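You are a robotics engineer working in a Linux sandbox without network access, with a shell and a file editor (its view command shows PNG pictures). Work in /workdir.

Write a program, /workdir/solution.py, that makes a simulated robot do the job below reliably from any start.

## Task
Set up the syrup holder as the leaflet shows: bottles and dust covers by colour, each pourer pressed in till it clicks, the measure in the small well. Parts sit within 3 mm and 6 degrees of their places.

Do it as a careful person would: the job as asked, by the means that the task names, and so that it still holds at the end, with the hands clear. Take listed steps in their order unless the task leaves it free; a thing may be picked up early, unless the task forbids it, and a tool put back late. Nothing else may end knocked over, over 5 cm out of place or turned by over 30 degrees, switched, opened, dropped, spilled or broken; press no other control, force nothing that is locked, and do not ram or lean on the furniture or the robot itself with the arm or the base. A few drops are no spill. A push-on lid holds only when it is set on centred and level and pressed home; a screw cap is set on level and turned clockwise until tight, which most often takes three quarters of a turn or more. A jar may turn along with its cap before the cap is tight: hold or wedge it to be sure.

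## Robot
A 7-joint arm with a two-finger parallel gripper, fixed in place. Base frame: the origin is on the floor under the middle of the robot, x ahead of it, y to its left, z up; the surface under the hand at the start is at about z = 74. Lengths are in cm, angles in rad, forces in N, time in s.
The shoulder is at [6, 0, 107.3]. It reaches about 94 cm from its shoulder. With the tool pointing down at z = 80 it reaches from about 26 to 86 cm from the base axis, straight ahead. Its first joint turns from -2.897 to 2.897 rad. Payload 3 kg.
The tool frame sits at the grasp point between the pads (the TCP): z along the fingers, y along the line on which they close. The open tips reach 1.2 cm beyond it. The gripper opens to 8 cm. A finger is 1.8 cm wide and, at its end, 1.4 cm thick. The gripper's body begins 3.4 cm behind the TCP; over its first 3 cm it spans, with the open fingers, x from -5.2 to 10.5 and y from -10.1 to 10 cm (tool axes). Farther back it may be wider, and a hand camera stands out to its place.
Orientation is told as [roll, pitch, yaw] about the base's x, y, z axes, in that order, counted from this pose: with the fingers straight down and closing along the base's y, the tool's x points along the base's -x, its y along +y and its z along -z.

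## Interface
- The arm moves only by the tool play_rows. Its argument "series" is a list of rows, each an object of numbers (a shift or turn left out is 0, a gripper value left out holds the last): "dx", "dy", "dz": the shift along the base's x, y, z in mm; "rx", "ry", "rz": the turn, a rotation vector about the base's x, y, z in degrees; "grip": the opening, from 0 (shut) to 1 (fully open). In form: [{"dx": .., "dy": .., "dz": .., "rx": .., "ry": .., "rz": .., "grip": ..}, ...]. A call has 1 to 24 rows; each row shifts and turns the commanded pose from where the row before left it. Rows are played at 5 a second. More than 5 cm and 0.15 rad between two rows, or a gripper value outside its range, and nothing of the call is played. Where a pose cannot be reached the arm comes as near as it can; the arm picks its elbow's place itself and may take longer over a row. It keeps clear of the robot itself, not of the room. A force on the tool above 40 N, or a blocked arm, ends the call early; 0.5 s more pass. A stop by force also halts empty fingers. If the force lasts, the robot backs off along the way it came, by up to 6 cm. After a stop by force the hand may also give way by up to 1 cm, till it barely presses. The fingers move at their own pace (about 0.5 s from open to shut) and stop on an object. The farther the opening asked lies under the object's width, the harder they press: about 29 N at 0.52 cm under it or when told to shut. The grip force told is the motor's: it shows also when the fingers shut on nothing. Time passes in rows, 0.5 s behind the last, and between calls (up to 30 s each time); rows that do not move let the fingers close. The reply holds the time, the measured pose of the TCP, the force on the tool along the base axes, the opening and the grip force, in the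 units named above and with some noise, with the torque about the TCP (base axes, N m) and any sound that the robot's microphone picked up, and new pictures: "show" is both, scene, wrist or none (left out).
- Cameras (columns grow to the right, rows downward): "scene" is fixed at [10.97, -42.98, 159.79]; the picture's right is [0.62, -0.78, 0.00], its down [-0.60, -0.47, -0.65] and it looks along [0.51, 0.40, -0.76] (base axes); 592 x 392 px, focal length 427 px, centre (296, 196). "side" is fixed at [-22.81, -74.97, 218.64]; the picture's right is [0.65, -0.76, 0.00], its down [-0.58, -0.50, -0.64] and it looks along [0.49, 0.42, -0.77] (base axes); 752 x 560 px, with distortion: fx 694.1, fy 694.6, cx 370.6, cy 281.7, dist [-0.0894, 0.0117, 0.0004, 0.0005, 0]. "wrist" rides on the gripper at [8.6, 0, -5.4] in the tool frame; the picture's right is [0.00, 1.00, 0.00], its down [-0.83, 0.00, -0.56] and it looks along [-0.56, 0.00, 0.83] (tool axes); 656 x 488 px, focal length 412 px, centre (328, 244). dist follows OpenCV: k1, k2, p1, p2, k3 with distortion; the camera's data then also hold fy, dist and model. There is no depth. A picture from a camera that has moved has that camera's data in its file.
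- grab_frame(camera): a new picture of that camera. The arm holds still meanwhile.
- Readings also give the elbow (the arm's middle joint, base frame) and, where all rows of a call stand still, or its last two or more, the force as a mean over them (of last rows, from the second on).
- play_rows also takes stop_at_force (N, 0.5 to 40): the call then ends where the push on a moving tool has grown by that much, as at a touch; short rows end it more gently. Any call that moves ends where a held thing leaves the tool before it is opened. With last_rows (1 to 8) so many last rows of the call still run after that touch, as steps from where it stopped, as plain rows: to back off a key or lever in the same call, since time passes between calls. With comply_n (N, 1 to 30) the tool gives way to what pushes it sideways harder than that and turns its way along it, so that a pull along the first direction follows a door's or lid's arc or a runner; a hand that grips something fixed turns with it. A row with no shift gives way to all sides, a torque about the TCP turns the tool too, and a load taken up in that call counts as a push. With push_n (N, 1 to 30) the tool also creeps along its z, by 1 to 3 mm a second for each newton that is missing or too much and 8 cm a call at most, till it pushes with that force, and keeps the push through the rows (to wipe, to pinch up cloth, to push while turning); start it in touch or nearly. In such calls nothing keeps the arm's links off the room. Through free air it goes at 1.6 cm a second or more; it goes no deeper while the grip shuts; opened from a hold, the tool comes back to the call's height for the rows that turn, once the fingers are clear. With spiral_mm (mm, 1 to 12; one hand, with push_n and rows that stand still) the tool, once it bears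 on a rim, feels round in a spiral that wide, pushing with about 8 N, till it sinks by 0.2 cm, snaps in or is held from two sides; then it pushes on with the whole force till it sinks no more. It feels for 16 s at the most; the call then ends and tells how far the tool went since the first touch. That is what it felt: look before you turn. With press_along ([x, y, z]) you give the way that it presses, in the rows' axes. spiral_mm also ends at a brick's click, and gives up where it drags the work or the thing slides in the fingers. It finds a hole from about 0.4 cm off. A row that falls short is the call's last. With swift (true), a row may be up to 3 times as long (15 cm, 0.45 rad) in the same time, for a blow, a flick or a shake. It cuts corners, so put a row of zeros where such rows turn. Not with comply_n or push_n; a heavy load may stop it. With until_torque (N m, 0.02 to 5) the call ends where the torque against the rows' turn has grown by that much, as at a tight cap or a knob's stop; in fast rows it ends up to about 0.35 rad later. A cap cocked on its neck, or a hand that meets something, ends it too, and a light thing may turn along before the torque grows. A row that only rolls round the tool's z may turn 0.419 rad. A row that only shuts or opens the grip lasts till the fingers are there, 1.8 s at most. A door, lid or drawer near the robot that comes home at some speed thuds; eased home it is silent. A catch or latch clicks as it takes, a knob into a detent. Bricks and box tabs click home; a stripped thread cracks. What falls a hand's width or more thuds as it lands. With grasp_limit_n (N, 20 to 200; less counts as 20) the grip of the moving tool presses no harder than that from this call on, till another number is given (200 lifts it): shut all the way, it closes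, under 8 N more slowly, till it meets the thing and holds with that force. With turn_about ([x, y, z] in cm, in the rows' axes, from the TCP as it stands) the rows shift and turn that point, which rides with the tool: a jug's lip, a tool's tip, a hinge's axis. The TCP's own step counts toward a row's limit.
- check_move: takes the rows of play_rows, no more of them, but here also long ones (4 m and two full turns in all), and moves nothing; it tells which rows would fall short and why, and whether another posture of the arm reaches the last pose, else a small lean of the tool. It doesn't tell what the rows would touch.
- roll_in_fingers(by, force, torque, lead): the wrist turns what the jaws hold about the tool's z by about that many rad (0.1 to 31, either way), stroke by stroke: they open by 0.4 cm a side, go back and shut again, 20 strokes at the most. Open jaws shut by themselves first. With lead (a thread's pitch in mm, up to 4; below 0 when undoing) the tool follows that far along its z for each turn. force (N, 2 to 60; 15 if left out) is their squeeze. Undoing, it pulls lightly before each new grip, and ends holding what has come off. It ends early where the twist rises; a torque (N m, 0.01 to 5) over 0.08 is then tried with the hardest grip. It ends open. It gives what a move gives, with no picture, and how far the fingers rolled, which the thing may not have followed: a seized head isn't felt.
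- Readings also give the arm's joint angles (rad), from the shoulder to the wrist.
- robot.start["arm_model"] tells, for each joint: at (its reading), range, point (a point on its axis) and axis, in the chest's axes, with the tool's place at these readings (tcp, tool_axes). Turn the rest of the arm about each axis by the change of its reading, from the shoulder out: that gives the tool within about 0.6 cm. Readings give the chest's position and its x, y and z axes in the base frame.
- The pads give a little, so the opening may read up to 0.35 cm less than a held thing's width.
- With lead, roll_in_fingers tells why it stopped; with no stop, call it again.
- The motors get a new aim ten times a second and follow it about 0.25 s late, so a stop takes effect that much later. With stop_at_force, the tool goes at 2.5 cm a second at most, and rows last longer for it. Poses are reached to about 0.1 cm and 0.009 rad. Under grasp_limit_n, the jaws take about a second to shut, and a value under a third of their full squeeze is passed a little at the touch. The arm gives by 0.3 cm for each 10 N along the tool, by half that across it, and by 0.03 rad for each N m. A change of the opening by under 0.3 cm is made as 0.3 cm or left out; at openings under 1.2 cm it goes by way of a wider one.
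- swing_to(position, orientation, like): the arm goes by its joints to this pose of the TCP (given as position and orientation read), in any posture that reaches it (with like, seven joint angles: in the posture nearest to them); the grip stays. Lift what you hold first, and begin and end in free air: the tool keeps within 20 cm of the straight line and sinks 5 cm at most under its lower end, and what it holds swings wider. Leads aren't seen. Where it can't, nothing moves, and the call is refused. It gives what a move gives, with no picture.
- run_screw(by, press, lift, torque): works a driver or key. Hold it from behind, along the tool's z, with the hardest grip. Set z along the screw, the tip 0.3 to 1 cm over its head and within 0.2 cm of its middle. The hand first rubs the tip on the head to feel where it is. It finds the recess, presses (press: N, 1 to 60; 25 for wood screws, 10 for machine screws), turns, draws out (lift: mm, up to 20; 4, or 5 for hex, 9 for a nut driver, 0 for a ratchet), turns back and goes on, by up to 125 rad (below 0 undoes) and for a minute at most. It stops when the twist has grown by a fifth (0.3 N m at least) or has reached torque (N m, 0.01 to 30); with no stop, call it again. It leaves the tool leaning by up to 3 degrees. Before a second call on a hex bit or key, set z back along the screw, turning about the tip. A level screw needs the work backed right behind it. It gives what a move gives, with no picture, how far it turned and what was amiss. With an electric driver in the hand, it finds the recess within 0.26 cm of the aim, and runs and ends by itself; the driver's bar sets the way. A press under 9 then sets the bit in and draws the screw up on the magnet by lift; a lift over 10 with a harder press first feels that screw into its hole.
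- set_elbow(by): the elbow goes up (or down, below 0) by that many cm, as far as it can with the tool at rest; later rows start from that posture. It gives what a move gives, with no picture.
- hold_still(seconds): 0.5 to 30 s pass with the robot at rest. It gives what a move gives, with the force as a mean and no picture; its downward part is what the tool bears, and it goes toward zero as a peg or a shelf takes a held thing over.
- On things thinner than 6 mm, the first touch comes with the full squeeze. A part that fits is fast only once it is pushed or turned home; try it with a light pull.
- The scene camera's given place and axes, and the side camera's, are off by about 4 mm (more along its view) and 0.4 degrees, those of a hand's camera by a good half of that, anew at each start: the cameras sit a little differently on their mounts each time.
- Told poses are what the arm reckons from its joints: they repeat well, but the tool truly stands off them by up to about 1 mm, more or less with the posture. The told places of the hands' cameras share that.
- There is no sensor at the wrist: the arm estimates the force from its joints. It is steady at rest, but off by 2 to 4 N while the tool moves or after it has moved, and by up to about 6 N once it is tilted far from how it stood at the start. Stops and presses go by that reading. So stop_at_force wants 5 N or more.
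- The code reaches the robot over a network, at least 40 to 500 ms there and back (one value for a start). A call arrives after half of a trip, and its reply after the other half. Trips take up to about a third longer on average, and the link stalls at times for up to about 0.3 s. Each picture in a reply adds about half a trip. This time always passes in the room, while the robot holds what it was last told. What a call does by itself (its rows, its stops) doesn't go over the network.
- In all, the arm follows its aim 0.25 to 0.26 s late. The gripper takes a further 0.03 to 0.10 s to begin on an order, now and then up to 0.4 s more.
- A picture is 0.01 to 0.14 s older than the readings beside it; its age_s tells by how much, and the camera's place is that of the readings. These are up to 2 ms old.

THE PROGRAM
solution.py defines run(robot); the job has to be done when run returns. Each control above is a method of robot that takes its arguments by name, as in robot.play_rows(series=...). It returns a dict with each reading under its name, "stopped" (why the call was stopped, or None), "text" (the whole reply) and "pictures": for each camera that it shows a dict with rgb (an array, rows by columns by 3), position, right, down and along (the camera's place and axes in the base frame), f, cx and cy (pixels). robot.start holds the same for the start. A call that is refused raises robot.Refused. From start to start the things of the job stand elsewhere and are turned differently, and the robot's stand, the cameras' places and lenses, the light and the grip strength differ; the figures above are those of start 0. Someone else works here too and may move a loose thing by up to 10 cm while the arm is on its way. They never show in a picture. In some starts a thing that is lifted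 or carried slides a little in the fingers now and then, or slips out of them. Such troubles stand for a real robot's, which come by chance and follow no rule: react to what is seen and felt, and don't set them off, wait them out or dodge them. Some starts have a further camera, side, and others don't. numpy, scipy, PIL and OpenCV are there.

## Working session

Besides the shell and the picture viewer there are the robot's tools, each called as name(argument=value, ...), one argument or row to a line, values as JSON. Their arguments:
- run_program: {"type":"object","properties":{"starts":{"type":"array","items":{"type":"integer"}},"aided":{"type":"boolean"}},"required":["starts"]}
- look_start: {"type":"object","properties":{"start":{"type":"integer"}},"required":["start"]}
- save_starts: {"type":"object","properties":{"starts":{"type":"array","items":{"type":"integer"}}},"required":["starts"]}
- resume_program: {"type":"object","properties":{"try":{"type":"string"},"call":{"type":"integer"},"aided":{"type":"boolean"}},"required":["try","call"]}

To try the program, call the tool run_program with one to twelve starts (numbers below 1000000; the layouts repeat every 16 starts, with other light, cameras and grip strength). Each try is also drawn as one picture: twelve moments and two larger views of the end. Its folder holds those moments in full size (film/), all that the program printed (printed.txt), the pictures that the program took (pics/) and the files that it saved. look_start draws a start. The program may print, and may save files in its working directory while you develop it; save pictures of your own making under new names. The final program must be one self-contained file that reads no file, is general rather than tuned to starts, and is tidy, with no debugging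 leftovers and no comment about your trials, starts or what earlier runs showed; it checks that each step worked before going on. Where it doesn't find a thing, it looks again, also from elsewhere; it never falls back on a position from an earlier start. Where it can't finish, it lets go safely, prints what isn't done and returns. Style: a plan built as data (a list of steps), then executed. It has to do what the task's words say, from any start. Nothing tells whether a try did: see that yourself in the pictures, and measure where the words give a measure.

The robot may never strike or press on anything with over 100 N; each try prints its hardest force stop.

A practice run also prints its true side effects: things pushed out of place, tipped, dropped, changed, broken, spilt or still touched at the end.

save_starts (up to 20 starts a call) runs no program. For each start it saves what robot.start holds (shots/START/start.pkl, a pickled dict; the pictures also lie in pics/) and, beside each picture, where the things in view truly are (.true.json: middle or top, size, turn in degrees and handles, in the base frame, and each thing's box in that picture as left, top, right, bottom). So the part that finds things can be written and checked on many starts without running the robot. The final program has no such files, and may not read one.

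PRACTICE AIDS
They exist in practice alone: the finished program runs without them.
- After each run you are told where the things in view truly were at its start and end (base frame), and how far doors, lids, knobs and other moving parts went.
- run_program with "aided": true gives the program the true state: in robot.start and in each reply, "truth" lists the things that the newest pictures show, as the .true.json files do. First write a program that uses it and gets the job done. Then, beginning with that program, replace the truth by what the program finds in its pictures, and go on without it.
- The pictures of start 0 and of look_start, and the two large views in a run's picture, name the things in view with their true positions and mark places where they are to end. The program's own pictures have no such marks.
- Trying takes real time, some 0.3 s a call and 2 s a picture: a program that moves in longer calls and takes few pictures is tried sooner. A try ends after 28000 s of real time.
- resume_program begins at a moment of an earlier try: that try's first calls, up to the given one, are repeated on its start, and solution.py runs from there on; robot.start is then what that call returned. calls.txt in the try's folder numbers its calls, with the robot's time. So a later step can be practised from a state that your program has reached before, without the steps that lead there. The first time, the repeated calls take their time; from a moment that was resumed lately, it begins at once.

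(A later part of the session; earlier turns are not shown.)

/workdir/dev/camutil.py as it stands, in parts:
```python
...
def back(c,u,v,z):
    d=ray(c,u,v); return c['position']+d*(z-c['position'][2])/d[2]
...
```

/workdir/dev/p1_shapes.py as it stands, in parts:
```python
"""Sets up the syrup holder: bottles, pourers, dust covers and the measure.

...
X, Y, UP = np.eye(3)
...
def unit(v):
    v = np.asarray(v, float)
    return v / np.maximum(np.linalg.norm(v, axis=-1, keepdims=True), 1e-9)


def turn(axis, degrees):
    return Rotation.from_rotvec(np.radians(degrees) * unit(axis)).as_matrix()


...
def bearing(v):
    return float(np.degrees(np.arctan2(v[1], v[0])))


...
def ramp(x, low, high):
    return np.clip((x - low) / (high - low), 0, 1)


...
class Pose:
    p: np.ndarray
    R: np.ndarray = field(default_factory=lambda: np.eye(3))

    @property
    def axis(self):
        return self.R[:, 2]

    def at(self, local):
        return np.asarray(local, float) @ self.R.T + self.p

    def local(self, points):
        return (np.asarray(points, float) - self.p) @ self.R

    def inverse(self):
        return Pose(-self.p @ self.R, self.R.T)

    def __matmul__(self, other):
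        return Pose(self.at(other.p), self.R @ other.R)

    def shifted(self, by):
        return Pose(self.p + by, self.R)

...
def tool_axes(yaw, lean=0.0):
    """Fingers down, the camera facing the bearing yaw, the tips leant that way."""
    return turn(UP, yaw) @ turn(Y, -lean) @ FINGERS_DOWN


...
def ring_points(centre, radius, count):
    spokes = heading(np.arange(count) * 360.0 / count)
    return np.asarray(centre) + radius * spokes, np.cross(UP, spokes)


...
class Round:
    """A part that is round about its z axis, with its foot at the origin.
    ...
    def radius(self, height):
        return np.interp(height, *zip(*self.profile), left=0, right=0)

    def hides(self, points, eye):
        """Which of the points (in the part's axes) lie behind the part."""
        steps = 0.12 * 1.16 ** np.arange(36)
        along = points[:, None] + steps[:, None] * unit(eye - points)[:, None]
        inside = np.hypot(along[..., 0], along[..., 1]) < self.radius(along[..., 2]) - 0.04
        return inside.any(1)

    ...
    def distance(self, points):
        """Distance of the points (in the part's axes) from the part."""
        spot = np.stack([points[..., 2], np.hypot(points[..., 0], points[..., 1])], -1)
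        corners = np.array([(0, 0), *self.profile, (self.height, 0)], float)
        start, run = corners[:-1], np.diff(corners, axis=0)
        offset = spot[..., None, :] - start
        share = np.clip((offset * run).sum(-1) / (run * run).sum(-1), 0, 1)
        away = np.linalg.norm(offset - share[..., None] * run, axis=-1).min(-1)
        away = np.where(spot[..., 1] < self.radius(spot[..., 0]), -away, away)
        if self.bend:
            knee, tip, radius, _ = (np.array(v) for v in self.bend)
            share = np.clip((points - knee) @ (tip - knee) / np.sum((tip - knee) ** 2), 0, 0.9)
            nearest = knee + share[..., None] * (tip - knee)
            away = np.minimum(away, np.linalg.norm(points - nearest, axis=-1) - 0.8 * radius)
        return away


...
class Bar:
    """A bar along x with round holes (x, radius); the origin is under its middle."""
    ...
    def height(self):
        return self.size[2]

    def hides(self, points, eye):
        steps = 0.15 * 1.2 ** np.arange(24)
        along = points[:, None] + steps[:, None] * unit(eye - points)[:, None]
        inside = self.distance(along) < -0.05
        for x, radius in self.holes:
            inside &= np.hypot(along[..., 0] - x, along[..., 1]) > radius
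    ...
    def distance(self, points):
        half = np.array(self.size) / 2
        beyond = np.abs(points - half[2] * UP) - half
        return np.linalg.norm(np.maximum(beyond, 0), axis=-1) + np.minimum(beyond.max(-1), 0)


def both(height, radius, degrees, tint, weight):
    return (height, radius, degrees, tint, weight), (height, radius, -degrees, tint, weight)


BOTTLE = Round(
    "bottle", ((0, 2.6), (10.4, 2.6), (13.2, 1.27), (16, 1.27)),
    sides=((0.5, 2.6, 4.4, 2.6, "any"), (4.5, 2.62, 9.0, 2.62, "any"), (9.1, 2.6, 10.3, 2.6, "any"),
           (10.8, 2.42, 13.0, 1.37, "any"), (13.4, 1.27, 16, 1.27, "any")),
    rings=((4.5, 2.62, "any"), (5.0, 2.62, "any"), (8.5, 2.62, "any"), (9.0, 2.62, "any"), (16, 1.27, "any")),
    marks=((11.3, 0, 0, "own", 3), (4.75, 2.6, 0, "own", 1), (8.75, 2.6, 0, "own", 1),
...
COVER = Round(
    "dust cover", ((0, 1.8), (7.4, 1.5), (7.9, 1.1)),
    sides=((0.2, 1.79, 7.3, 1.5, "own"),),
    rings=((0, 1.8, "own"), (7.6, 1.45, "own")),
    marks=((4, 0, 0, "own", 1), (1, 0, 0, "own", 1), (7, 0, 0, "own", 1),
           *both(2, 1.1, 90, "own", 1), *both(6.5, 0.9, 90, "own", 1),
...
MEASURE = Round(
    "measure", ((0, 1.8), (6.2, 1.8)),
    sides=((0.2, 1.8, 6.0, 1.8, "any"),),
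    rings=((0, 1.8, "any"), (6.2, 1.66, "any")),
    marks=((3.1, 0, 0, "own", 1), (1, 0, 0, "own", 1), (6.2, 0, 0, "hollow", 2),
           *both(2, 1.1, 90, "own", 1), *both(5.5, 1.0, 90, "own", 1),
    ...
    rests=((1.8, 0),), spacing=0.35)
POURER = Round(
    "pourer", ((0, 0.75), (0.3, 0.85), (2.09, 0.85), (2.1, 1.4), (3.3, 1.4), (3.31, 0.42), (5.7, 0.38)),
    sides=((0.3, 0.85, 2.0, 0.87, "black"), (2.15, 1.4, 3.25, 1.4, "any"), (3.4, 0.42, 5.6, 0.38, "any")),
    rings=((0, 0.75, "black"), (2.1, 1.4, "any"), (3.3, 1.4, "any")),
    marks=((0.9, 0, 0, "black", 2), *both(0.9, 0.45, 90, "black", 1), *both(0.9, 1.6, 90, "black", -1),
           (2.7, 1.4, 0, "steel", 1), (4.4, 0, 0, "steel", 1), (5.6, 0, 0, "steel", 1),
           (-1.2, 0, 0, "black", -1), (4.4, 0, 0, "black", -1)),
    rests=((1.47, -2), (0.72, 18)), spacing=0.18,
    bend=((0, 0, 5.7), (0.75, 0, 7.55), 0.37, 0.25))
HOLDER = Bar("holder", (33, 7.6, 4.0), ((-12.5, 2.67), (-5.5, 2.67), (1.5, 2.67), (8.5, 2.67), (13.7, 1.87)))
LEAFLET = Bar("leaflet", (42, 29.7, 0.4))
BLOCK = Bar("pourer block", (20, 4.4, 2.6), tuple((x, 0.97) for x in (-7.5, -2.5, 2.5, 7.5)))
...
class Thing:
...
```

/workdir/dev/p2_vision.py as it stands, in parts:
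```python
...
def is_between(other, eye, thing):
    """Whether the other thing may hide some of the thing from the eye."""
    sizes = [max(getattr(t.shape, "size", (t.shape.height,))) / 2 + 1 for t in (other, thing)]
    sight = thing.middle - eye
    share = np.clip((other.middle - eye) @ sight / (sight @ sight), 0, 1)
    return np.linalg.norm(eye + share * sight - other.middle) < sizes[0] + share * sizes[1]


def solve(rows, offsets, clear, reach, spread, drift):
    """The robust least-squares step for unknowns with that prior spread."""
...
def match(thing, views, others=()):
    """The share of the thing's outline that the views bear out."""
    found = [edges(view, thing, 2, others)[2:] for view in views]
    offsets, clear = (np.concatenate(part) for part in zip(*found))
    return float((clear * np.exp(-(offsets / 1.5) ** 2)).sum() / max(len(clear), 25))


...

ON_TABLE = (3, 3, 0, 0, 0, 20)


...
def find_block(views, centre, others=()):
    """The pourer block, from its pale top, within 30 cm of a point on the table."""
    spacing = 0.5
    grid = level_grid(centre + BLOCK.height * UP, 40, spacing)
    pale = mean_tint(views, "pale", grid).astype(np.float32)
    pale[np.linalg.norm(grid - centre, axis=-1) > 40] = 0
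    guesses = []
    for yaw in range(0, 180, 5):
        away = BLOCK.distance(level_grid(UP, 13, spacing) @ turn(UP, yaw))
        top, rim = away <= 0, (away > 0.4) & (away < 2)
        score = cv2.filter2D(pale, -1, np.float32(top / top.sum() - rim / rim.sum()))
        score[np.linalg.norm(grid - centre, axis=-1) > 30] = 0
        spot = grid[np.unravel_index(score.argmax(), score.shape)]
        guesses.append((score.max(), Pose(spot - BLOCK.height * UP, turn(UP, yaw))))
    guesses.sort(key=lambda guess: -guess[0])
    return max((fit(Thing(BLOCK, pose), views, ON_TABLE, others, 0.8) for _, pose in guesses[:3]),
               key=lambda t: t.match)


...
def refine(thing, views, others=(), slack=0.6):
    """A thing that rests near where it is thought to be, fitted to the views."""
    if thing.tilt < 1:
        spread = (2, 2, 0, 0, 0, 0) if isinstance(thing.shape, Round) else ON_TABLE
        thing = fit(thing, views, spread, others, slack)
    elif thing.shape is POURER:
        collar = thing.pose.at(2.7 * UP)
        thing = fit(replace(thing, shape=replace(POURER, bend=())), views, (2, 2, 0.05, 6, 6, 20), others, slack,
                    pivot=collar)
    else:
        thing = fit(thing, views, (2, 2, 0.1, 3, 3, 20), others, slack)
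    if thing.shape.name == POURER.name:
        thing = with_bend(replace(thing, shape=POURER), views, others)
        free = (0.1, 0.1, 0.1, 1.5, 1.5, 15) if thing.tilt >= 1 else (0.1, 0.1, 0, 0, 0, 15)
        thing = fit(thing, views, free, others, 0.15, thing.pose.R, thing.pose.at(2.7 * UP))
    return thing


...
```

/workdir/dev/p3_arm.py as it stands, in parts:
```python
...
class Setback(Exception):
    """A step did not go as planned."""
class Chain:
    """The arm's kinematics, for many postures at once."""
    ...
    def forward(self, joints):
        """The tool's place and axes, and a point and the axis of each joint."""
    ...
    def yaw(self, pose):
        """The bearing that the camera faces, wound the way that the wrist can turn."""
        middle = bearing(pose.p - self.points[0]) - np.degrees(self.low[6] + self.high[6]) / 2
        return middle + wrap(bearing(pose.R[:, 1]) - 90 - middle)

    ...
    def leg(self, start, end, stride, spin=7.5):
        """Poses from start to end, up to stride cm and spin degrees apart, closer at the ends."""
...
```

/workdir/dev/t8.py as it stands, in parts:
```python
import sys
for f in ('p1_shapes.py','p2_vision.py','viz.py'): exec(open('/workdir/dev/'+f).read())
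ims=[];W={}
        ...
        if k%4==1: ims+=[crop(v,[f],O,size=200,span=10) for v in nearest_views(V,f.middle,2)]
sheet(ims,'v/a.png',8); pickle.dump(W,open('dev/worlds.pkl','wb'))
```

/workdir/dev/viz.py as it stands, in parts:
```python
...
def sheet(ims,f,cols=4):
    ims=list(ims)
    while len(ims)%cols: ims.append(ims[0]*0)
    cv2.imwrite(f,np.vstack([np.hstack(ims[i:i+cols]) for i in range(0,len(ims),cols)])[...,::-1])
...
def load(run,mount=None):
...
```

View /workdir/v/a.png

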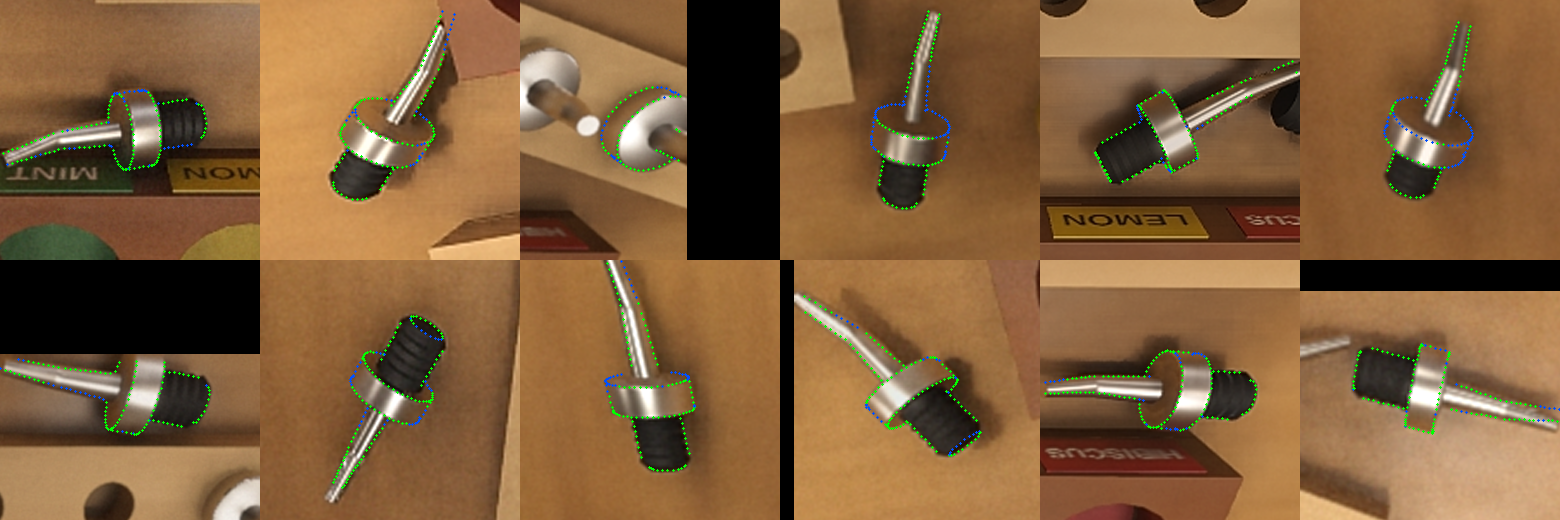

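```bash
cd /workdir; python3 - <<'E'
s=open('dev/p1_shapes.py').read()
a=s.index('POURER = Round('); b=s.index('HOLDER = Bar(')
s=s[:a]+'''POURER = Round(
    "pourer", ((0, 0.62), (0.3, 0.82), (2.09, 0.82), (2.1, 1.38), (3.1, 1.38), (3.11, 0.42), (5.4, 0.3)),
    sides=((0.3, 0.82, 2.0, 0.81, "black"), (2.15, 1.36, 3.05, 1.36, "any"), (3.4, 0.42, 5.3, 0.3, "any")),
    rings=((0.03, 0.62, "black"), (2.1, 1.36, "any"), (3.1, 1.36, "any")),
    marks=((0.9, 0, 0, "black", 2), *both(0.9, 0.45, 90, "black", 1), *both(0.9, 1.6, 90, "black", -1),
           (2.6, 1.4, 0, "steel", 1), (4.2, 0, 0, "steel", 1), (5.4, 0, 0, "steel", 1),
           (-1.2, 0, 0, "black", -1), (4.2, 0, 0, "black", -1)),
    rests=((1.45, -1), (0.7, 18.4)), spacing=0.18,
    bend=((0, 0, 5.4), (0.73, 0, 7.55), 0.3, 0.19))
'''+s[b:]
s=s.replace('''            share = np.clip((points - knee) @ (tip - knee) / np.sum((tip - knee) ** 2), 0, 0.9)''','''            share = np.clip((points - knee) @ (tip - knee) / np.sum((tip - knee) ** 2), 0, 0.92)''')
s=s.replace('''    def hides(self, points, eye):
        """Which of the points (in''','''    @property
    def span(self):
        return max(self.height, 2 * self.bend[1][2] - self.height) if self.bend else self.height + 2

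    def skin(self):
        """Points all over the outside."""
        heights = np.union1d([h for h, _ in self.profile], np.arange(0, self.height, 2.0))
        return np.vstack([ring_points(h * UP, self.radius(h), 10)[0] for h in heights] + list(self.bend[:2]))

    def hides(self, points, eye):
        """Which of the points (in''')
s=s.replace('''        return self.size[2]

''','''        return self.size[2]

    @property
    def span(self):
        return float(np.linalg.norm(self.size))

''')
open('dev/p1_shapes.py','w').write(s)
s=open('dev/p2_vision.py').read()
s=s.replace('''    sizes = [max(getattr(t.shape, "size", (t.shape.height,))) / 2 + 1 for t in (other, thing)]
''','').replace("< sizes[0] + share * sizes[1]","< (other.shape.span + share * thing.shape.span) / 2")
s=s.replace("2.7 * UP","COLLAR * UP").replace("ON_TABLE = (3, 3, 0, 0, 0, 20)","ON_TABLE = (3, 3, 0, 0, 0, 20)\nCOLLAR = 2.6")
open('dev/p2_vision.py','w').write(s)
E
cat > dev/p4_plan.py <<'E'
# ---------------------------------------------------------------- planning

def balls(xs, ys, zs, radius):
    return [(x, y, z, radius) for x, y, z in product(xs, ys, zs)]


# Balls (x, y, z, radius) in the tool's axes that enclose the hand with a little to spare.
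FINGER = np.array(balls((-0.7, 0, 0.7), (0.2, 0.7, 1.18), (1.0, 0.5, 0, -0.5), 0.29)
                  + balls((-0.55, 0.55), (0.5, 1.35), (-1.3,), 0.55)
                  + balls((-0.55, 0.55), (0.6, 1.4, 2.1), (-2.3, -3.0), 0.6))
HAND = np.array(balls((-1.35, -0.45, 0.45, 1.35), np.linspace(-9.7, 9.7, 21), (-3.98,), 0.75)
                + balls((0,), np.linspace(-8.2, 8.2, 9), (-6.4, -9.2), 2.8)
                + balls((-4.6, -3.4), (-1, 0, 1), (-5.3, -6.5, -7.7), 0.95)
                + balls((9.3,), (-0.6, 0.6), (-6.9,), 2.7) + balls((4, 6.5), (0,), (-8.6,), 2.0)
                + balls((0,), (0,), (-14, -18), 5.6) + balls((0,), (-6.2,), (-13.5,), 3.8))
AMPLE = 5.0


@dataclass(frozen=True)
class Grip:
    """A way to hold a part: at a height on its axis, the tool leant by slant against
    that axis and drawn back a little. The higher the cost, the less it is liked."""
    height: float
    slant: float
    back: float
    width: float
    cost: float
    presses: bool = True

    @property
    def pose(self):
        """The tool in the part's axes."""
        axes = tool_axes(0, self.slant)
        return Pose(self.height * UP - self.back * axes[:, 2], axes)


def grips(height, slants, back, width, cost, presses=True):
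    return [Grip(height, slant, back, width, cost + 0.03 * rank, presses) for rank, slant in enumerate(slants)]


GRIPS = {
    BOTTLE: grips(14.5, (0, 15, -15), 0, 2.54, 0) + grips(14.7, (30, -30, 45), 0, 2.54, 0.1)
    + grips(7.0, (60, 75, 90, -90), 1.0, 5.2, 0.3, False),
    COVER: grips(5.2, (0, 15, -15, 30, -30), 0, 3.2, 0) + grips(5.0, (45, 60), 0.3, 3.2, 0.15)
    + grips(4.0, (75, 90, -90), 0.3, 3.3, 0.3, False),
    MEASURE: grips(5.3, (30, 40, 20, 50, -30, 0), 0, 3.6, 0) + grips(3.5, (60, 75, 90, -90), 0.3, 3.6, 0.3, False),
    POURER: grips(2.9, (50, 55, 60, 45), 0.35, 2.76, 0) + grips(3.3, (50, 40, 60), 0.35, 2.76, 0.12)
    + grips(2.6, (90, -90, 75, -75, 105, -105), 0.1, 2.76, 0.2, False)
    + grips(0.9, (90, -90, 105, -105, 75, -75), 0.1, 1.64, 0.3, False)
    + grips(4.4, (90, -90, 75, -75, 105, -105, 60), 0.2, 0.75, 0.4, False),
}


@dataclass(frozen=True, eq=False)
class Seat:
    """Where a part goes: its pose in the axes of a host, how deep it enters, and the push it takes."""
    host: Thing
    offset: Pose
    depth: float
    push: float
    any_turn: bool = True

    @property
    def pose(self):
        return self.host.pose @ self.offset


@dataclass(frozen=True, eq=False)
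class Grasp:
    grip: Grip
    tool: Pose
    opening: float
    merit: float


def backed(pose, by):
    return pose.shifted(-by * pose.axis)


def rolled(pose, degrees):
    return pose @ Pose(np.zeros(3), turn(UP, degrees))


class Planner:
    """Chooses grasps, places and ways that the arm reaches and that touch nothing."""

    def __init__(self, chain, table):
        self.chain = chain
        self.table = table

    def room(self, poses, opening, things, load=None):
        """For each tool pose: the room (cm) round the arm and its load, and how awkward the posture is."""
        joints, leeway = self.chain.solve(poses)
        _, _, points, axes = self.chain.forward(joints)
        finger = FINGER + (0, opening / 2, 0, 0)
        hand = [HAND, finger, finger * (1, -1, 1, 1)]
        if load:
            hand.append(np.pad(load.pose.at(load.shape.skin()), ((0, 0), (0, 1))))
        hand = np.vstack(hand)
        wrist, forearm = points[:, 4], unit(points[:, 3] - points[:, 4])
        links = [(wrist + 4 * axes[:, 5], 7), (wrist - 4 * axes[:, 5], 7), (points[:, 6], 7),
                 (wrist + 12 * forearm, 9), (wrist + 24 * forearm, 9)]
        centres = np.concatenate([np.array([pose.at(hand[:, :3]) for pose in poses]),
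                                  np.stack([centre for centre, _ in links], 1)], 1)
        radii = np.broadcast_to(np.r_[hand[:, 3], [radius for _, radius in links]], centres.shape[:2])
        room = np.minimum(centres[..., 2] - self.table - radii, AMPLE)
        for thing in things:
            beyond = np.linalg.norm(centres - thing.middle, axis=-1) - thing.shape.span / 2 - radii
            near = beyond < room.min(1, keepdims=True)
            room[near] = np.minimum(room[near], thing.distance(centres[near]) - radii[near])
        awkward = 0.6 * ramp(leeway, 0.35, 0) + 0.15 * np.abs(joints[:, 4]) + 0.02 * np.abs(joints[:, 6] + 0.4)
        return np.where(leeway > 0.05, room.min(1), -AMPLE), awkward

    def merits(self, ways, opening, things):
        """How good each of several short ways is; below 0 where it touches or is out of reach."""
        room, awkward = (value.reshape(len(ways), -1)
                         for value in self.room([pose for way in ways for pose in way], opening, things))
        room = room.min(1)
        return np.where(room > 0, np.maximum(1 + np.sqrt(np.clip(room, 0, 1)) - awkward.max(1), 0.1), room)

    def grasp(self, part, grip, things):
        """The best grasp of the part with this grip."""
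        level = bearing(part.pose.R.T @ UP) if part.tilt > 10 else 0
        tools = [rolled(part.pose, level + roll) @ grip.pose for roll in range(0, 360, 15)]
        tools = [tool for tool in tools if tool.axis[2] < -0.4 and abs(tool.R[2, 1]) < 0.3]
        options = [Grasp(grip, part.pose, 0, -AMPLE)]
        for opening in (np.minimum(grip.width + np.array([2.0, 1.0, 0.5]), 8) if tools else ()):
            ways = [[backed(tool, by) for by in (0, 1.5, 3.5, 7)] for tool in tools]
            options += [Grasp(grip, tool, opening, merit * (1 - abs(tool.R[2, 1])))
                        for tool, merit in zip(tools, self.merits(ways, opening, [*things, part]))]
            if max(option.merit for option in options) > 1.7:
                break
        return max(options, key=lambda option: option.merit)

    def placing(self, hold, width, seat, things, near=None):
        """The best turn about its own axis for a part going to the seat, and its merit.

        hold is the tool in the part's axes; of equal turns, the one closest to the tool pose near wins.
        """
        turns = np.arange(0, 360, 15) if seat.any_turn else np.zeros(1)
        tools = [rolled(seat.pose, degrees) @ hold for degrees in turns]
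        ways = [[tool.shifted(seat.depth * UP), tool, backed(tool, 2), backed(tool, 6)] for tool in tools]
        merits = self.merits(ways, min(width + 0.8, 8), things)
        spin = [abs(self.chain.yaw(tool) - self.chain.yaw(near or tool)) for tool in tools]
        best = np.argmax(merits - 0.001 * np.array(spin) * (merits < 0) + np.where(merits > 0, 1 - 0.001 * np.array(spin), 0))
        return turns[best], merits[best]

    def transfer(self, part, seat, things, to_stay=True):
        """The best grasp that also brings the part to the seat; its merit covers both ends."""
        things = [thing for thing in things if thing is not part]
        best = Grasp(GRIPS[part.shape][0], part.pose, 0, -AMPLE)
        for grip in GRIPS[part.shape]:
            if (grip.presses or not to_stay) and best.merit < 1.8 - grip.cost:
                grasp = self.grasp(part, grip, things)
                if grasp.merit > max(best.merit + grip.cost, 0):
                    _, merit = self.placing(part.pose.inverse() @ grasp.tool, grip.width, seat, things)
                    merit = min(merit, grasp.merit)
                    grasp = replace(grasp, merit=max(merit - grip.cost, 0.01) if merit > 0 else merit)
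                    best = max(best, grasp, key=lambda option: option.merit)
        return best

    def route(self, start, end, opening, things, wanted, load=None):
        """Corners of a short way that keeps the wanted room: up, across, down."""
        front = -unit((end.p - self.chain.points[0]) * (1, 1, 0))
        options = []
        for first, last, detour in product((0, 2, 5, 9, 14, 20, 28), (0, 2, 5, 9, 14, 20), (0, 9, 18)):
            corners = [start, start.shifted(first * UP), end.shifted(last * UP), end]
            if detour:
                corners.insert(2, corners[2].shifted(detour * front))
            options.append(corners)
        options.sort(key=lambda way: sum(np.linalg.norm(b.p - a.p) for a, b in zip(way, way[1:])))
        ends = []
        for pose, heights in ((start, range(29)), (end, range(21))):
            room, _ = self.room([pose.shifted(h * UP) for h in heights], opening, things, load)
            ends.append(np.where(np.minimum.accumulate(room) > min(room[0], 0) - 0.2, room, -AMPLE))
        best = 0.2, None
        for way in options:
            room = min(ends[0][round(way[1].p[2] - start.p[2])], ends[1][round(way[-2].p[2] - end.p[2])])
            if room > min(best[0] + 0.5, wanted):
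                poses = [pose for a, b in zip(way[1:-2], way[2:-1]) for pose in self.chain.leg(a, b, 2.0, 12)]
                room = min(room, self.room(poses, opening, things, load)[0].min())
                if room > best[0]:
                    best = room, way
                if room >= wanted:
                    break
        if best[1] is None:
            raise Setback("no free way was found")
        return [b for a, b in zip(best[1], best[1][1:]) if b is end or np.linalg.norm(b.p - a.p) > 0]
E
python3 dev/t8.py | cut -c1-110 | head -16 | awk 'NR%4==1'
cat > dev/t10.py <<'E'
import sys
for f in ('p1_shapes.py','p2_vision.py','p3_arm.py','p4_plan.py','viz.py'): exec(open('/workdir/dev/'+f).read())
W=pickle.load(open('dev/worlds.pkl','rb')); SH={s.name:s for s in (BOTTLE,COVER,MEASURE,POURER,HOLDER,BLOCK,LEAFLET)}
ch=Chain(pickle.load(open('shots/2/start.pkl','rb'))); PL=Planner(ch,74.0)
def d(g): return f'{g.merit:.1f}[{g.grip.height:.1f},{g.grip.slant:.0f}]'
for k in map(int,sys.argv[1:]) if sys.argv[1:] else range(16):
    O=[Thing(SH[n],Pose(p,R),c) for n,c,p,R in W[k]]; H=O[0]; t0=time.time()
    P=[t for t in O if t.shape is POURER]; P.sort(key=lambda t:-match(t,[]) if 0 else 0); O=[t for t in O if t not in P[4:]]; P=P[:4]
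    out=[str(k)]
    def seat(i,z,dep): return Seat(H,Pose(np.array([HOLDER.holes[i][0],0,z])),dep,8)
    free=[]
    for p in P:
        g=max((PL.grasp(p,gr,[o for o in O if o is not p]) for gr in GRIPS[POURER]),key=lambda g:g.merit); free.append(d(g))
    for i,b in enumerate([t for t in O if t.shape is BOTTLE]):
        out.append(d(PL.transfer(b,seat(i,0.8,4.2),O))); b.pose=seat(i,0.8,4.2).pose
    out.append('|')
    G=[PL.transfer(p,seat(i,14.7,3),O) for i,p in enumerate(P)]
    for i,p in enumerate(P): out.append(('U' if p.tilt<10 else '')+d(G[i])+('' if G[i].merit>1 else '>'+free[i]))
    for i,p in enumerate(P): p.pose=seat(i,14.7,3).pose
    out.append('|')
    for i,b in enumerate([t for t in O if t.shape is COVER]):
        out.append(d(PL.transfer(b,seat(i,15.8,7.5),O))); b.pose=seat(i,15.8,7.5).pose
    out.append(d(PL.transfer([t for t in O if t.shape is MEASURE][0],seat(4,0.8,4.2),O)))
    print(' '.join(out).replace('[14.5,0]','').replace('[5.2,0]',''),round(time.time()-t0))
E
python3 dev/t10.py
```

```text
0 M [0.63, 0.63] up x13 x13 x11 x14 | 69/0/91:92 61/1/72:72 58/1/92:92 56/1/91:92 x25 x23 x22 7.8
4 M [0.58, 0.56] up x11 x11 x12 x10 | 66/1/90:92 63/1/91:92 62/1/90:92 62/1/91:92 43/3/80:92 x28 x24 7.7
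8 M [0.59, 0.58] up x9 x10 59/0/0:0 x10 | 61/1/90:92 60/0/90:92 60/0/90:92 x20 x20 x18 x17 7.6
12 M [0.6, 0.29] up x14 71/1/0:0 x11 x11 | 71/1/91:92 67/1/91:92 62/1/91:92 x30 x25 x22 x20 8.4
0 2.0 2.0 2.0 2.0 | -5.0[2.9,50]>1.5[4.4,90] -5.0[2.9,50]>-0.6[4.4,-90] 1.2[2.9,60] 1.4[2.9,60] | 1.5 1.5 1.5 1.5[5.0,45] 1.7[5.3,30] 10
1 2.0 2.0 2.0 1.9[14.5,15] | U-5.0[2.9,50]>-0.0[3.3,40] -5.0[2.9,50]>1.5[4.4,90] -5.0[2.9,50]>-0.2[4.4,-75] -5.0[2.9,50]>-0.4[0.9,-90] | 1.5 1.5 1.5 1.5[5.0,45] 1.7[5.3,30] 10
2 2.0 2.0 2.0 1.8[14.7,30] | -5.0[2.9,50]>1.5[4.4,90] -5.0[2.9,50]>-0.1[4.4,-90] 1.3[2.9,50] 1.2[2.9,60] | 1.5 1.5[5.0,45] 1.5[5.0,45] 1.2[5.2,30] 1.7[5.3,30] 10
3 2.0 1.9[14.5,15] 2.0 2.0 | U-5.0[2.9,50]>-0.1[3.3,40] U-5.0[2.9,50]>-1.9[3.3,40] -5.0[2.9,50]>1.5[2.6,90] -5.0[2.9,50]>1.5[0.9,90] | 1.5 1.1[5.2,30] 1.5 1.5 1.6[5.3,30] 11
4 2.0 2.0 2.0 2.0 | 1.3[2.9,60] -5.0[2.9,50]>1.1[0.9,105] 1.2[2.9,60] -5.0[2.9,50]>-0.1[4.4,-90] | 1.5 1.5 1.5 1.5 1.6[5.3,30] 11
5 1.9[14.5,15] 2.0 2.0 1.9[14.5,15] | U-5.0[2.9,50]>-0.7[3.3,40] -5.0[2.9,50]>-0.2[4.4,75] -5.0[2.9,50]>-0.3[4.4,-105] -5.0[2.9,50]>1.6[4.4,90] | 1.4[5.0,45] 1.5 1.5 1.5 1.6[5.3,30] 10
6 1.5[14.5,-15] 2.0 2.0 1.8[14.7,30] | -5.0[2.9,50]>1.1[2.6,75] -5.0[2.9,50]>-0.1[4.4,-90] 1.2[2.9,50] -5.0[2.9,50]>1.4[0.9,90] | 1.5 1.5 1.5 1.5 1.7[5.3,30] 11
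7 1.9[14.5,15] 2.0 2.0 2.0 | 1.3[2.9,50] -5.0[2.9,50]>-0.4[0.9,90] -5.0[2.9,50]>1.6[4.4,90] 1.2[2.9,55] | 1.5 1.5 1.5 1.5 1.7[5.3,30] 10
8 2.0 2.0 2.0 2.0 | U-5.0[2.9,50]>-0.0[3.3,40] -5.0[2.9,50]>1.6[4.4,-90] -5.0[2.9,50]>-0.3[4.4,75] 1.2[2.9,60] | 1.5 1.5 1.5[5.0,45] 1.5 1.7[5.3,30] 10
9 1.9[14.5,15] 2.0 2.0 2.0 | U-5.0[2.9,50]>-0.6[3.3,40] 1.1[2.9,50] 1.3[2.9,60] -5.0[2.9,50]>-0.7[0.9,-90] | 1.5 1.5 1.5[5.0,45] 1.5 1.7[5.3,30] 10
10 2.0 2.0 2.0 2.0 | U-5.0[2.9,50]>-0.0[3.3,40] -5.0[2.9,50]>1.3[0.9,-105] 1.3[2.9,50] -5.0[2.9,50]>-0.4[4.4,-105] | 1.5 1.5[5.0,45] 1.5 1.5[5.0,45] 1.7[5.3,30] 9
11 1.9[14.5,15] 1.9[14.5,15] 2.0 1.8[14.7,30] | -5.0[2.9,50]>1.6[4.4,90] -5.0[2.9,50]>-0.3[4.4,90] -5.0[2.9,50]>-0.2[4.4,60] 1.4[2.9,60] | 1.5 1.5 1.5 1.5 1.7[5.3,30] 9
12 1.8[14.7,30] 2.0 2.0 1.8[14.7,30] | U-5.0[2.9,50]>-1.2[3.3,40] 1.3[2.9,60] -5.0[2.9,50]>-0.2[4.4,-75] -5.0[2.9,50]>1.5[0.9,90] | 1.5 1.5 1.5 1.5 1.7[5.3,30] 10
13 2.0 2.0 2.0 2.0 | -5.0[2.9,50]>-0.2[4.4,-90] -5.0[2.9,50]>-0.2[4.4,-105] 1.3[2.9,50] -5.0[2.9,50]>-0.0[0.9,90] | 1.5 1.5 1.5[5.0,45] 1.5[5.0,45] 1.7[5.3,30] 9
14 2.0 2.0 2.0 2.0 | 1.4[2.9,50] -5.0[2.9,50]>-0.2[4.4,90] -5.0[2.9,50]>1.2[4.4,-90] -5.0[2.9,50]>1.5[4.4,-90] | 1.5 1.5 1.5 1.3[5.0,45] 1.7[5.3,30] 8
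15 1.9[14.5,15] 2.0 2.0 1.9[14.5,15] | U-5.0[2.9,50]>-0.1[3.3,40] -5.0[2.9,50]>-0.2[4.4,75] 1.4[2.9,50] -5.0[2.9,50]>1.4[0.9,90] | 1.5 1.5 1.5 1.5 1.7[5.3,30] 9
```

```bash
cd /workdir; cat > dev/t11.py <<'E'
import sys
for f in ('p1_shapes.py','p2_vision.py','p3_arm.py','p4_plan.py','viz.py'): exec(open('/workdir/dev/'+f).read())
W=pickle.load(open('dev/worlds.pkl','rb')); SH={s.name:s for s in (BOTTLE,COVER,MEASURE,POURER,HOLDER,BLOCK,LEAFLET)}
ims=[]
xs=np.arange(-33,13,0.1); ys=np.arange(8,-30,-0.1)
for k in range(16):
    O=[Thing(SH[n],Pose(p,R),c) for n,c,p,R in W[k]]; H=O[0]
    P=[t for t in O if t.shape is POURER]; O=[t for t in O if t not in P[4:]]
    im=np.full((len(ys),len(xs),3),235,'u1'); g=np.stack([*np.meshgrid(xs,ys),np.zeros((len(ys),len(xs)))],-1); G=H.pose.at(g)
    for t in O:
        near=np.linalg.norm((G-t.middle)[...,:2],axis=-1)<t.shape.span/2+1
        col={'holder':(150,90,60),'pourer block':(220,190,130),'pourer':(0,0,0) if t.tilt>80 else (0,0,200),'bottle':(0,160,0),'dust cover':(200,0,0),'measure':(230,130,0),'leaflet':(255,255,255)}[t.shape.name]
        if near.any():
            d=np.min([t.distance(G[near]+z*UP) for z in ((0.7,1,1.4,1.8,2.2,2.6,3,3.4) if t.shape is POURER else (1.5,))],0); sub=im[near]; sub[d<0.02]=col; im[near]=sub
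    cv2.putText(im,str(k),(5,25),0,0.8,(0,0,0),2); im[0]=0; im[:,0]=0; ims.append(im)
sheet(ims,'v/a.png',4)
E
python3 dev/t11.py
```

```text
(no output)
```

View /workdir/v/a.png

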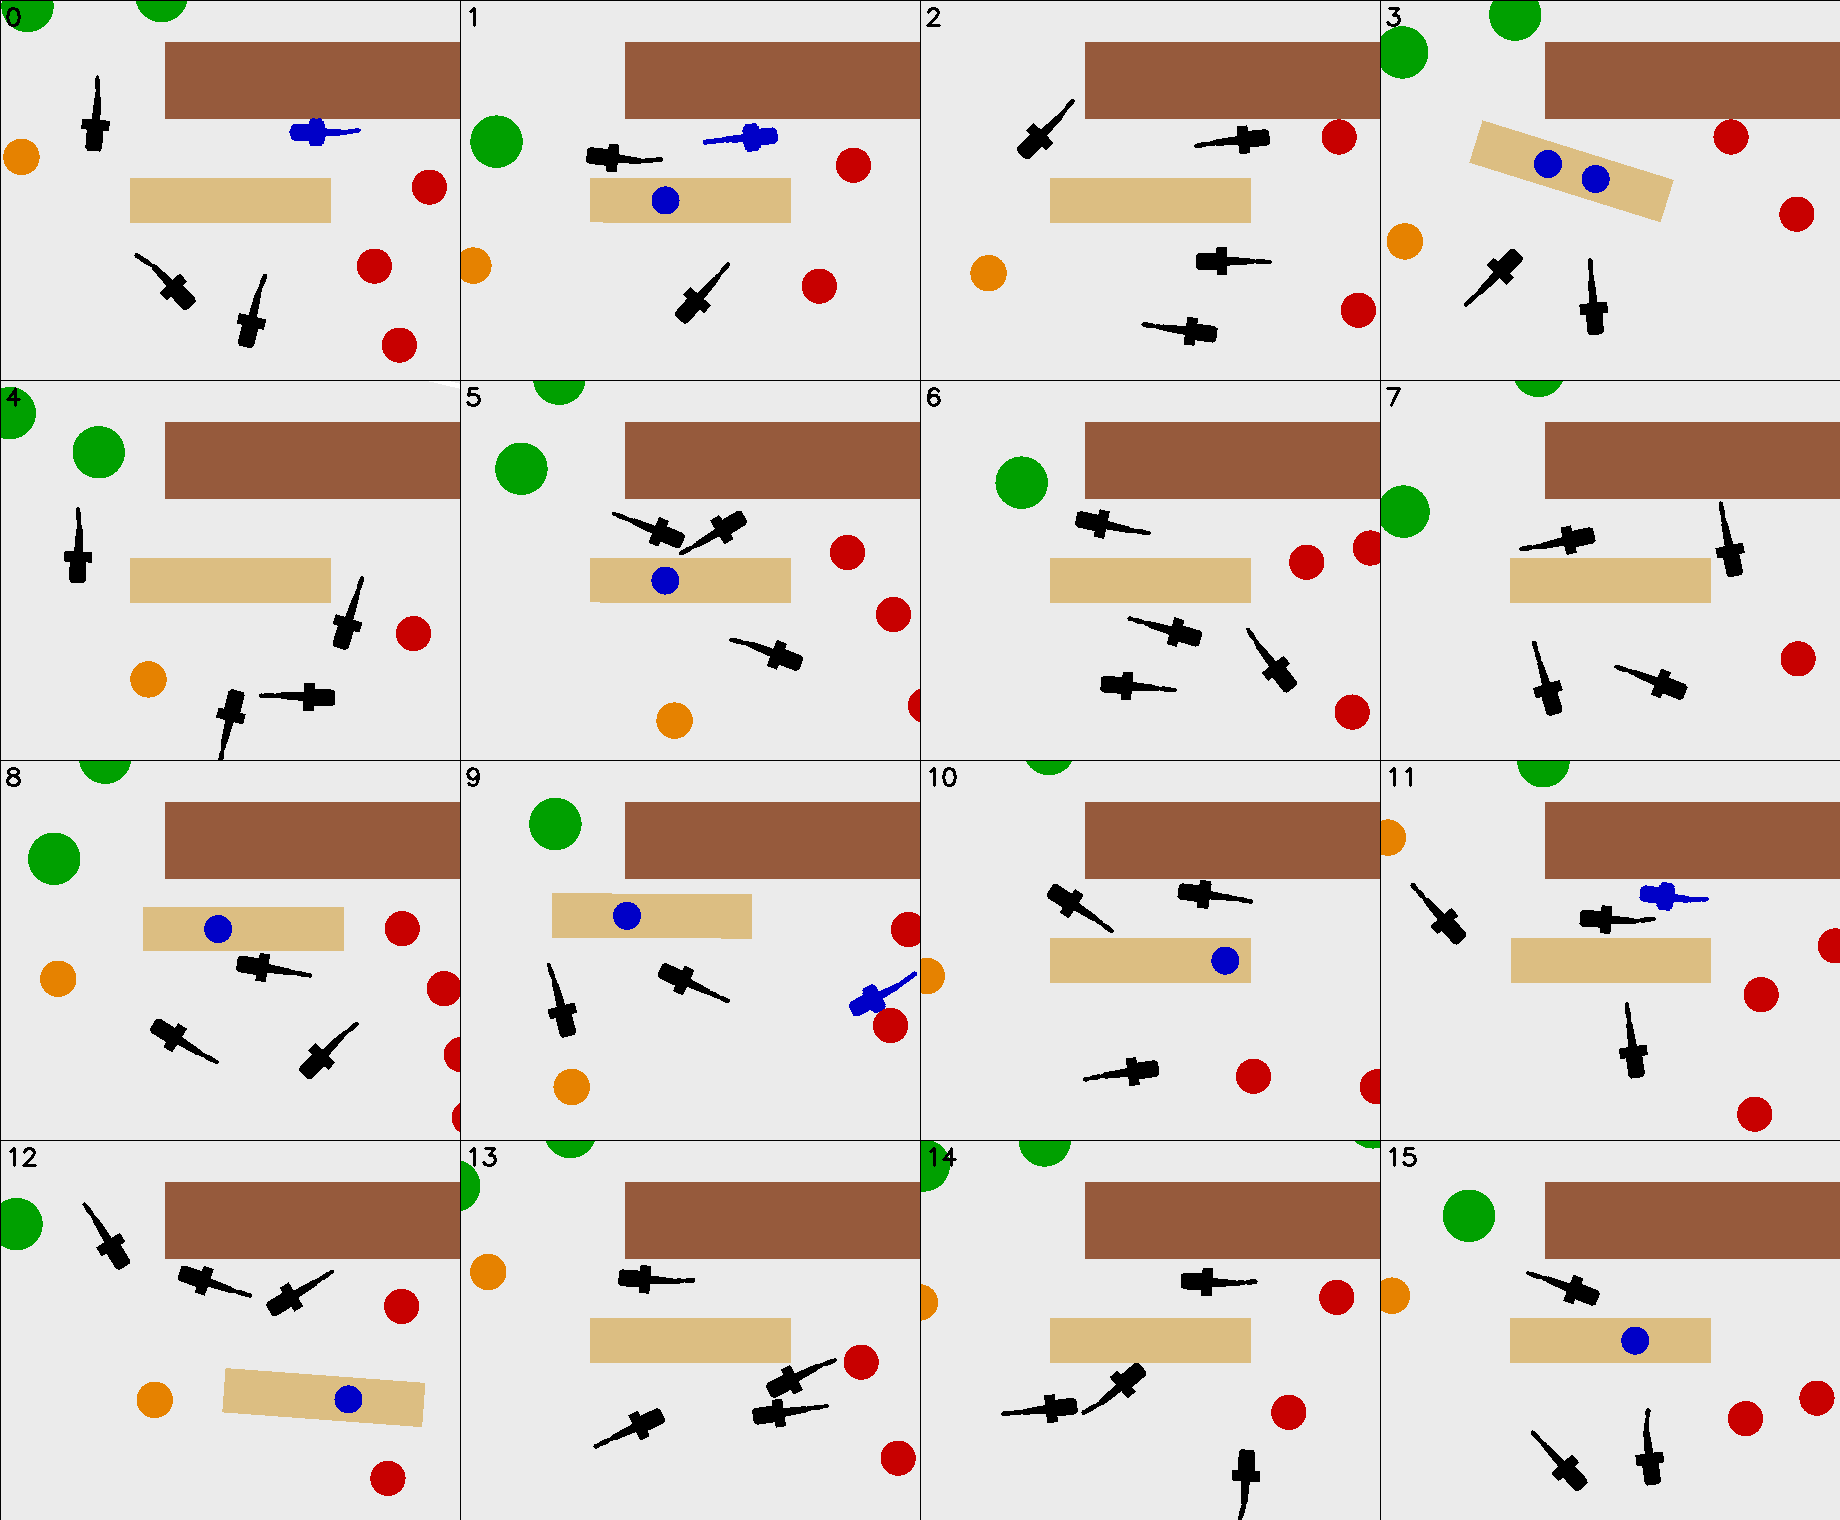

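```bash
cd /workdir; python3 - <<'E'
s=open('dev/p4_plan.py').read()
a=s.index('@dataclass(frozen=True)\nclass Grip'); b=s.index('@dataclass(frozen=True, eq=False)\nclass Seat')
s=s[:a]+'''@dataclass(frozen=True, eq=False)
class Grip:
    """A way to hold a part: the tool in the part's axes, the width held, and how little it is liked.

    rolls: the turns about the part's axis that it allows; inserts: whether it can seat the part.
    """
    pose: Pose
    width: float
    cost: float
    inserts: bool = True
    rolls: tuple = tuple(range(0, 360, 10))


def grips(height, slants, back, width, cost, twist=0, **more):
    """Grips at a height on the axis, the tool leant by each slant against it and drawn back."""
    frames = [tool_axes(0, slant) @ turn(UP, twist) for slant in slants]
    return [Grip(Pose(height * UP - back * axes[:, 2], axes), width, cost + 0.03 * rank, **more)
            for rank, axes in enumerate(frames)]


GRIPS = {
    BOTTLE: grips(14.5, (0, 15, -15), 0, 2.54, 0) + grips(14.7, (30, -30, 45), 0, 2.54, 0.1)
    + grips(7.0, (60, 75, 90, -90), 1.0, 5.2, 0.3, inserts=False),
    COVER: grips(5.2, (0, 15, -15), 0, 3.2, 0) + grips(5.2, (30, -30, 45, 60), 0.2, 3.2, 0.2)
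    + grips(4.0, (90, -90, 75), 0.3, 3.3, 0.3, inserts=False),
    MEASURE: grips(5.3, (30, 40, 20, 50, -30, 0), 0, 3.6, 0)
    + grips(3.5, (90, -90, 75, 60), 0.3, 3.6, 0.3, inserts=False),
    POURER: grips(4.5, (0,), 0, 0.8, 0, rolls=(-10, 0, 10, 170, 180, 190))
    + grips(2.9, (50, 55, 60, 45), 0.35, 2.76, 0) + grips(3.5, (45, 55), 0.35, 2.76, 0.2)
    + grips(COLLAR, (90, -90, 75, -75, 105, -105), 0.1, 2.76, 0.1, inserts=False)
    + grips(COLLAR, (90, -90), 2.15, 1.0, 0.3, twist=90, inserts=False)
    + grips(0.9, (90, -90, 105, -105), 0.1, 1.64, 0.3, inserts=False)
    + grips(4.4, (90, -90, 75, -75), 0.2, 0.75, 0.4, inserts=False),
}


'''+s[b:]
a=s.index('    def room(self'); b=s.index('    def transfer(self')
s=s[:a]+'''    def room(self, poses, opening, things, load=None, target=None):
        """For each tool pose: the room (cm) round the arm and its load, and how awkward the posture is.

        Room to the table and to the target of a grasp counts manifold, as both are known best.
        """
        joints, leeway = self.chain.solve(poses)
        _, _, points, axes = self.chain.forward(joints)
        finger = FINGER + (0, opening / 2, 0, 0)
        hand = [HAND, finger, finger * (1, -1, 1, 1)]
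        if load:
            hand.append(np.pad(load.pose.at(load.shape.skin()), ((0, 0), (0, 1))))
        hand = np.vstack(hand)
        wrist, forearm = points[:, 4], unit(points[:, 3] - points[:, 4])
        links = [(wrist + 4 * axes[:, 5], 7), (wrist - 4 * axes[:, 5], 7), (points[:, 6], 7),
                 (wrist + 12 * forearm, 9), (wrist + 24 * forearm, 9)]
        centres = np.concatenate([np.array([pose.at(hand[:, :3]) for pose in poses]),
                                  np.stack([centre for centre, _ in links], 1)], 1)
        radii = np.broadcast_to(np.r_[hand[:, 3], [radius for _, radius in links]], centres.shape[:2])
        room = np.minimum((1 if load else 4) * (centres[..., 2] - self.table - radii), AMPLE)
        for thing in things:
            beyond = np.linalg.norm(centres - thing.middle, axis=-1) - thing.shape.span / 2 - radii
            near = beyond < np.maximum(room.min(1, keepdims=True), 0)
            away = (thing.distance(centres[near]) - radii[near]) * (2 if thing is target else 1)
            room[near] = np.minimum(room[near], away)
        awkward = 0.6 * ramp(leeway, 0.35, 0) + 0.15 * np.abs(joints[:, 4]) + 0.02 * np.abs(joints[:, 6] + 0.4)
        return np.where(leeway > 0.05, room.min(1), -AMPLE), awkward

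    def merits(self, ways, opening, things, target=None):
        """How good each of several short ways is, up to 2; below 0 where it touches or is out of reach."""
        poses = [pose for way in ways for pose in way]
        room, awkward = (v.reshape(len(ways), -1) for v in self.room(poses, opening, things, target=target))
        room = room.min(1)
        return np.where(room > 0, 1 + np.sqrt(np.clip(room, 0, 1)) - np.minimum(awkward.max(1), 0.9), room)

    def grasp(self, part, grip, things):
        """The best grasp of the part with this grip; things include the part."""
        from_above = bearing(part.pose.R.T @ UP) - bearing(-grip.pose.axis)
        rolls = [(roll, 0) for roll in grip.rolls]
        if part.tilt > 25:
            rolls = [(from_above + off, abs(off)) for off in range(-30, 31, 10)]
        tools = [(rolled(part.pose, roll) @ grip.pose, off) for roll, off in rolls]
        tools = [(tool, off) for tool, off in tools if tool.axis[2] < -0.45]
        options = [Grasp(grip, part.pose, 0, -AMPLE)]
        for opening in np.minimum(grip.width + np.array([2.0, 1.1, 0.6]), 8):
            if tools and max(option.merit for option in options) < 1.7:
                ways = [[backed(tool, by) for by in (0, 1.5, 3.5, STAND_OFF)] for tool, _ in tools]
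                options += [Grasp(grip, tool, opening, merit * (1 - off / 150))
                            for (tool, off), merit in zip(tools, self.merits(ways, opening, things, part))]
        return max(options, key=lambda option: option.merit)

    def placing(self, hold, width, seat, things, near):
        """The best turn about its own axis for a part going to the seat, and its merit.

        hold is the tool in the part's axes; of equal turns, the one closest to the tool pose near wins.
        """
        turns = np.arange(0, 360, 10) if seat.any_turn else np.zeros(1)
        tools = [rolled(seat.pose, degrees) @ hold for degrees in turns]
        ways = [[tool.shifted(seat.depth * UP), tool, backed(tool, 2), backed(tool, STAND_OFF)] for tool in tools]
        merits = self.merits(ways, min(width + 0.8, 8), things)
        spin = np.array([abs(self.chain.yaw(tool) - self.chain.yaw(near)) for tool in tools])
        best = np.argmax(merits + (merits > 0) * (1 - 0.0005 * spin))
        return turns[best], merits[best]

'''+s[b:]
a=s.index('    def transfer(self'); b=s.index('    def route(self')
s=s[:a]+'''    def transfer(self, part, seat, things):
        """The best grasp that also brings the part to the seat; its merit covers both ends."""
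        others = [thing for thing in things if thing is not part]
        best = Grasp(GRIPS[part.shape][0], part.pose, 0, -AMPLE)
        for grip in GRIPS[part.shape]:
            if (grip.inserts or seat.depth < 2) and best.merit < 1.8 - grip.cost:
                grasp = self.grasp(part, grip, [*others, part])
                if grasp.merit > max(best.merit + grip.cost, 0):
                    hold = part.pose.inverse() @ grasp.tool
                    merit = min(grasp.merit, self.placing(hold, grip.width, seat, others, grasp.tool)[1])
                    grasp = replace(grasp, merit=max(merit - grip.cost, 0.01) if merit > 0 else merit)
                    best = max(best, grasp, key=lambda option: option.merit)
        return best

'''+s[b:]
s=s.replace("AMPLE = 5.0\n","AMPLE = 5.0\nSTAND_OFF = 7.0\n")
open('dev/p4_plan.py','w').write(s)
s=open('dev/t10.py').read()
s=s.replace("def d(g): return f'{g.merit:.1f}[{g.grip.height:.1f},{g.grip.slant:.0f}]'","def d(g): return f'{g.merit:.1f}#{[x for v in GRIPS.values() for i,x in enumerate(range(len(v))) if v[i] is g.grip][0]}'")
s=s.replace("[o for o in O if o is not p]) for gr in GRIPS[POURER]),key=lambda g:g.merit)","O) for gr in GRIPS[POURER]),key=lambda g:g.merit-g.grip.cost*(g.merit>0))").replace(".replace('[14.5,0]','').replace('[5.2,0]','')",".replace('#0','').replace('-5.0','no')")
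open('dev/t10.py','w').write(s)
E
python3 dev/t10.py
```

```text
0 2.0 2.0 2.0 2.0 | no>1.8#19 no>1.0#13 1.3#3 1.5#3 | 1.8 1.8 1.8 1.6#4 1.7 7
1 2.0 2.0 2.0 2.0#1 | Uno>-0.2 no>1.8#7 no>-0.2#22 no>-0.4#16 | 1.8 1.5 1.8 1.7 1.7 9
2 2.0 2.0 2.0 1.8#3 | no>1.8#7 no>-0.2#20 1.5#1 1.3#3 | 1.8 1.8 1.8 1.6#3 1.7 8
3 2.0 2.0#1 2.0 2.0 | Uno>-0.2 Uno>-0.2 no>2.0#16 no>1.9#7 | 1.8 1.4#3 1.8 1.8 1.6 10
4 2.0 2.0 2.0 2.0 | 1.4#3 no>1.2#13 1.3#3 no>0.9#13 | 1.8 1.8 1.8 1.8 1.6 7
5 2.0#1 2.0 2.0 2.0#1 | Uno>-0.2 no>1.3#13 no>1.2#13 no>1.7#7 | 1.5#4 1.8 1.8 1.8 1.6 9
6 1.5#3 2.0 2.0 1.9#3 | no>1.3#9 no>1.2#20 1.4#2 no>1.6#15 | 1.8 1.8 1.8 1.8 1.7 9
7 1.9#1 2.0 2.0 2.0 | 1.4#1 no>1.3#13 no>1.8#19 1.5#2 | 1.8 1.8 1.8 1.8 1.7 7
8 2.0 2.0 2.0 2.0 | Uno>-0.2 no>1.9#8 no>1.3#14 1.5#3 | 1.7 1.6 1.6#4 1.8 1.7 9
9 2.0#1 2.0 2.0 2.0 | Uno>-0.2 1.4#2 1.3#3 no>1.0#14 | 1.8 1.8 1.8 1.8 1.7 8
10 2.0 2.0 2.0 2.0 | Uno>-0.2 no>1.5#18 1.5#1 no>1.2#14 | 1.8 1.7 1.8 1.8 1.7 8
11 2.0#1 1.9#1 2.0 1.8#3 | no>1.9#7 no>1.3#14 no>1.0#13 1.4#3 | 1.8 1.8 1.8 1.8 1.7 7
12 1.9#3 2.0 2.0 1.8#3 | Uno>-0.2 1.3#3 no>1.3#14 no>1.7#15 | 1.8 1.5#3 1.8 1.8 1.7 9
13 2.0 2.0 2.0 2.0 | no>1.3#14 no>1.1#14 1.5#1 no>1.3#14 | 1.8 1.8 1.5#4 1.7 1.7 8
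14 2.0 2.0 2.0 2.0 | 1.5#1 no>1.3#14 no>1.2#8 no>1.7#19 | 1.8 1.8 1.8 1.4#1 1.7 8
15 2.0#1 2.0 2.0 1.9#1 | Uno>-0.2 no>-0.3#13 1.5#1 no>1.4#15 | 1.8 1.8 1.8 1.8 1.7 8
```

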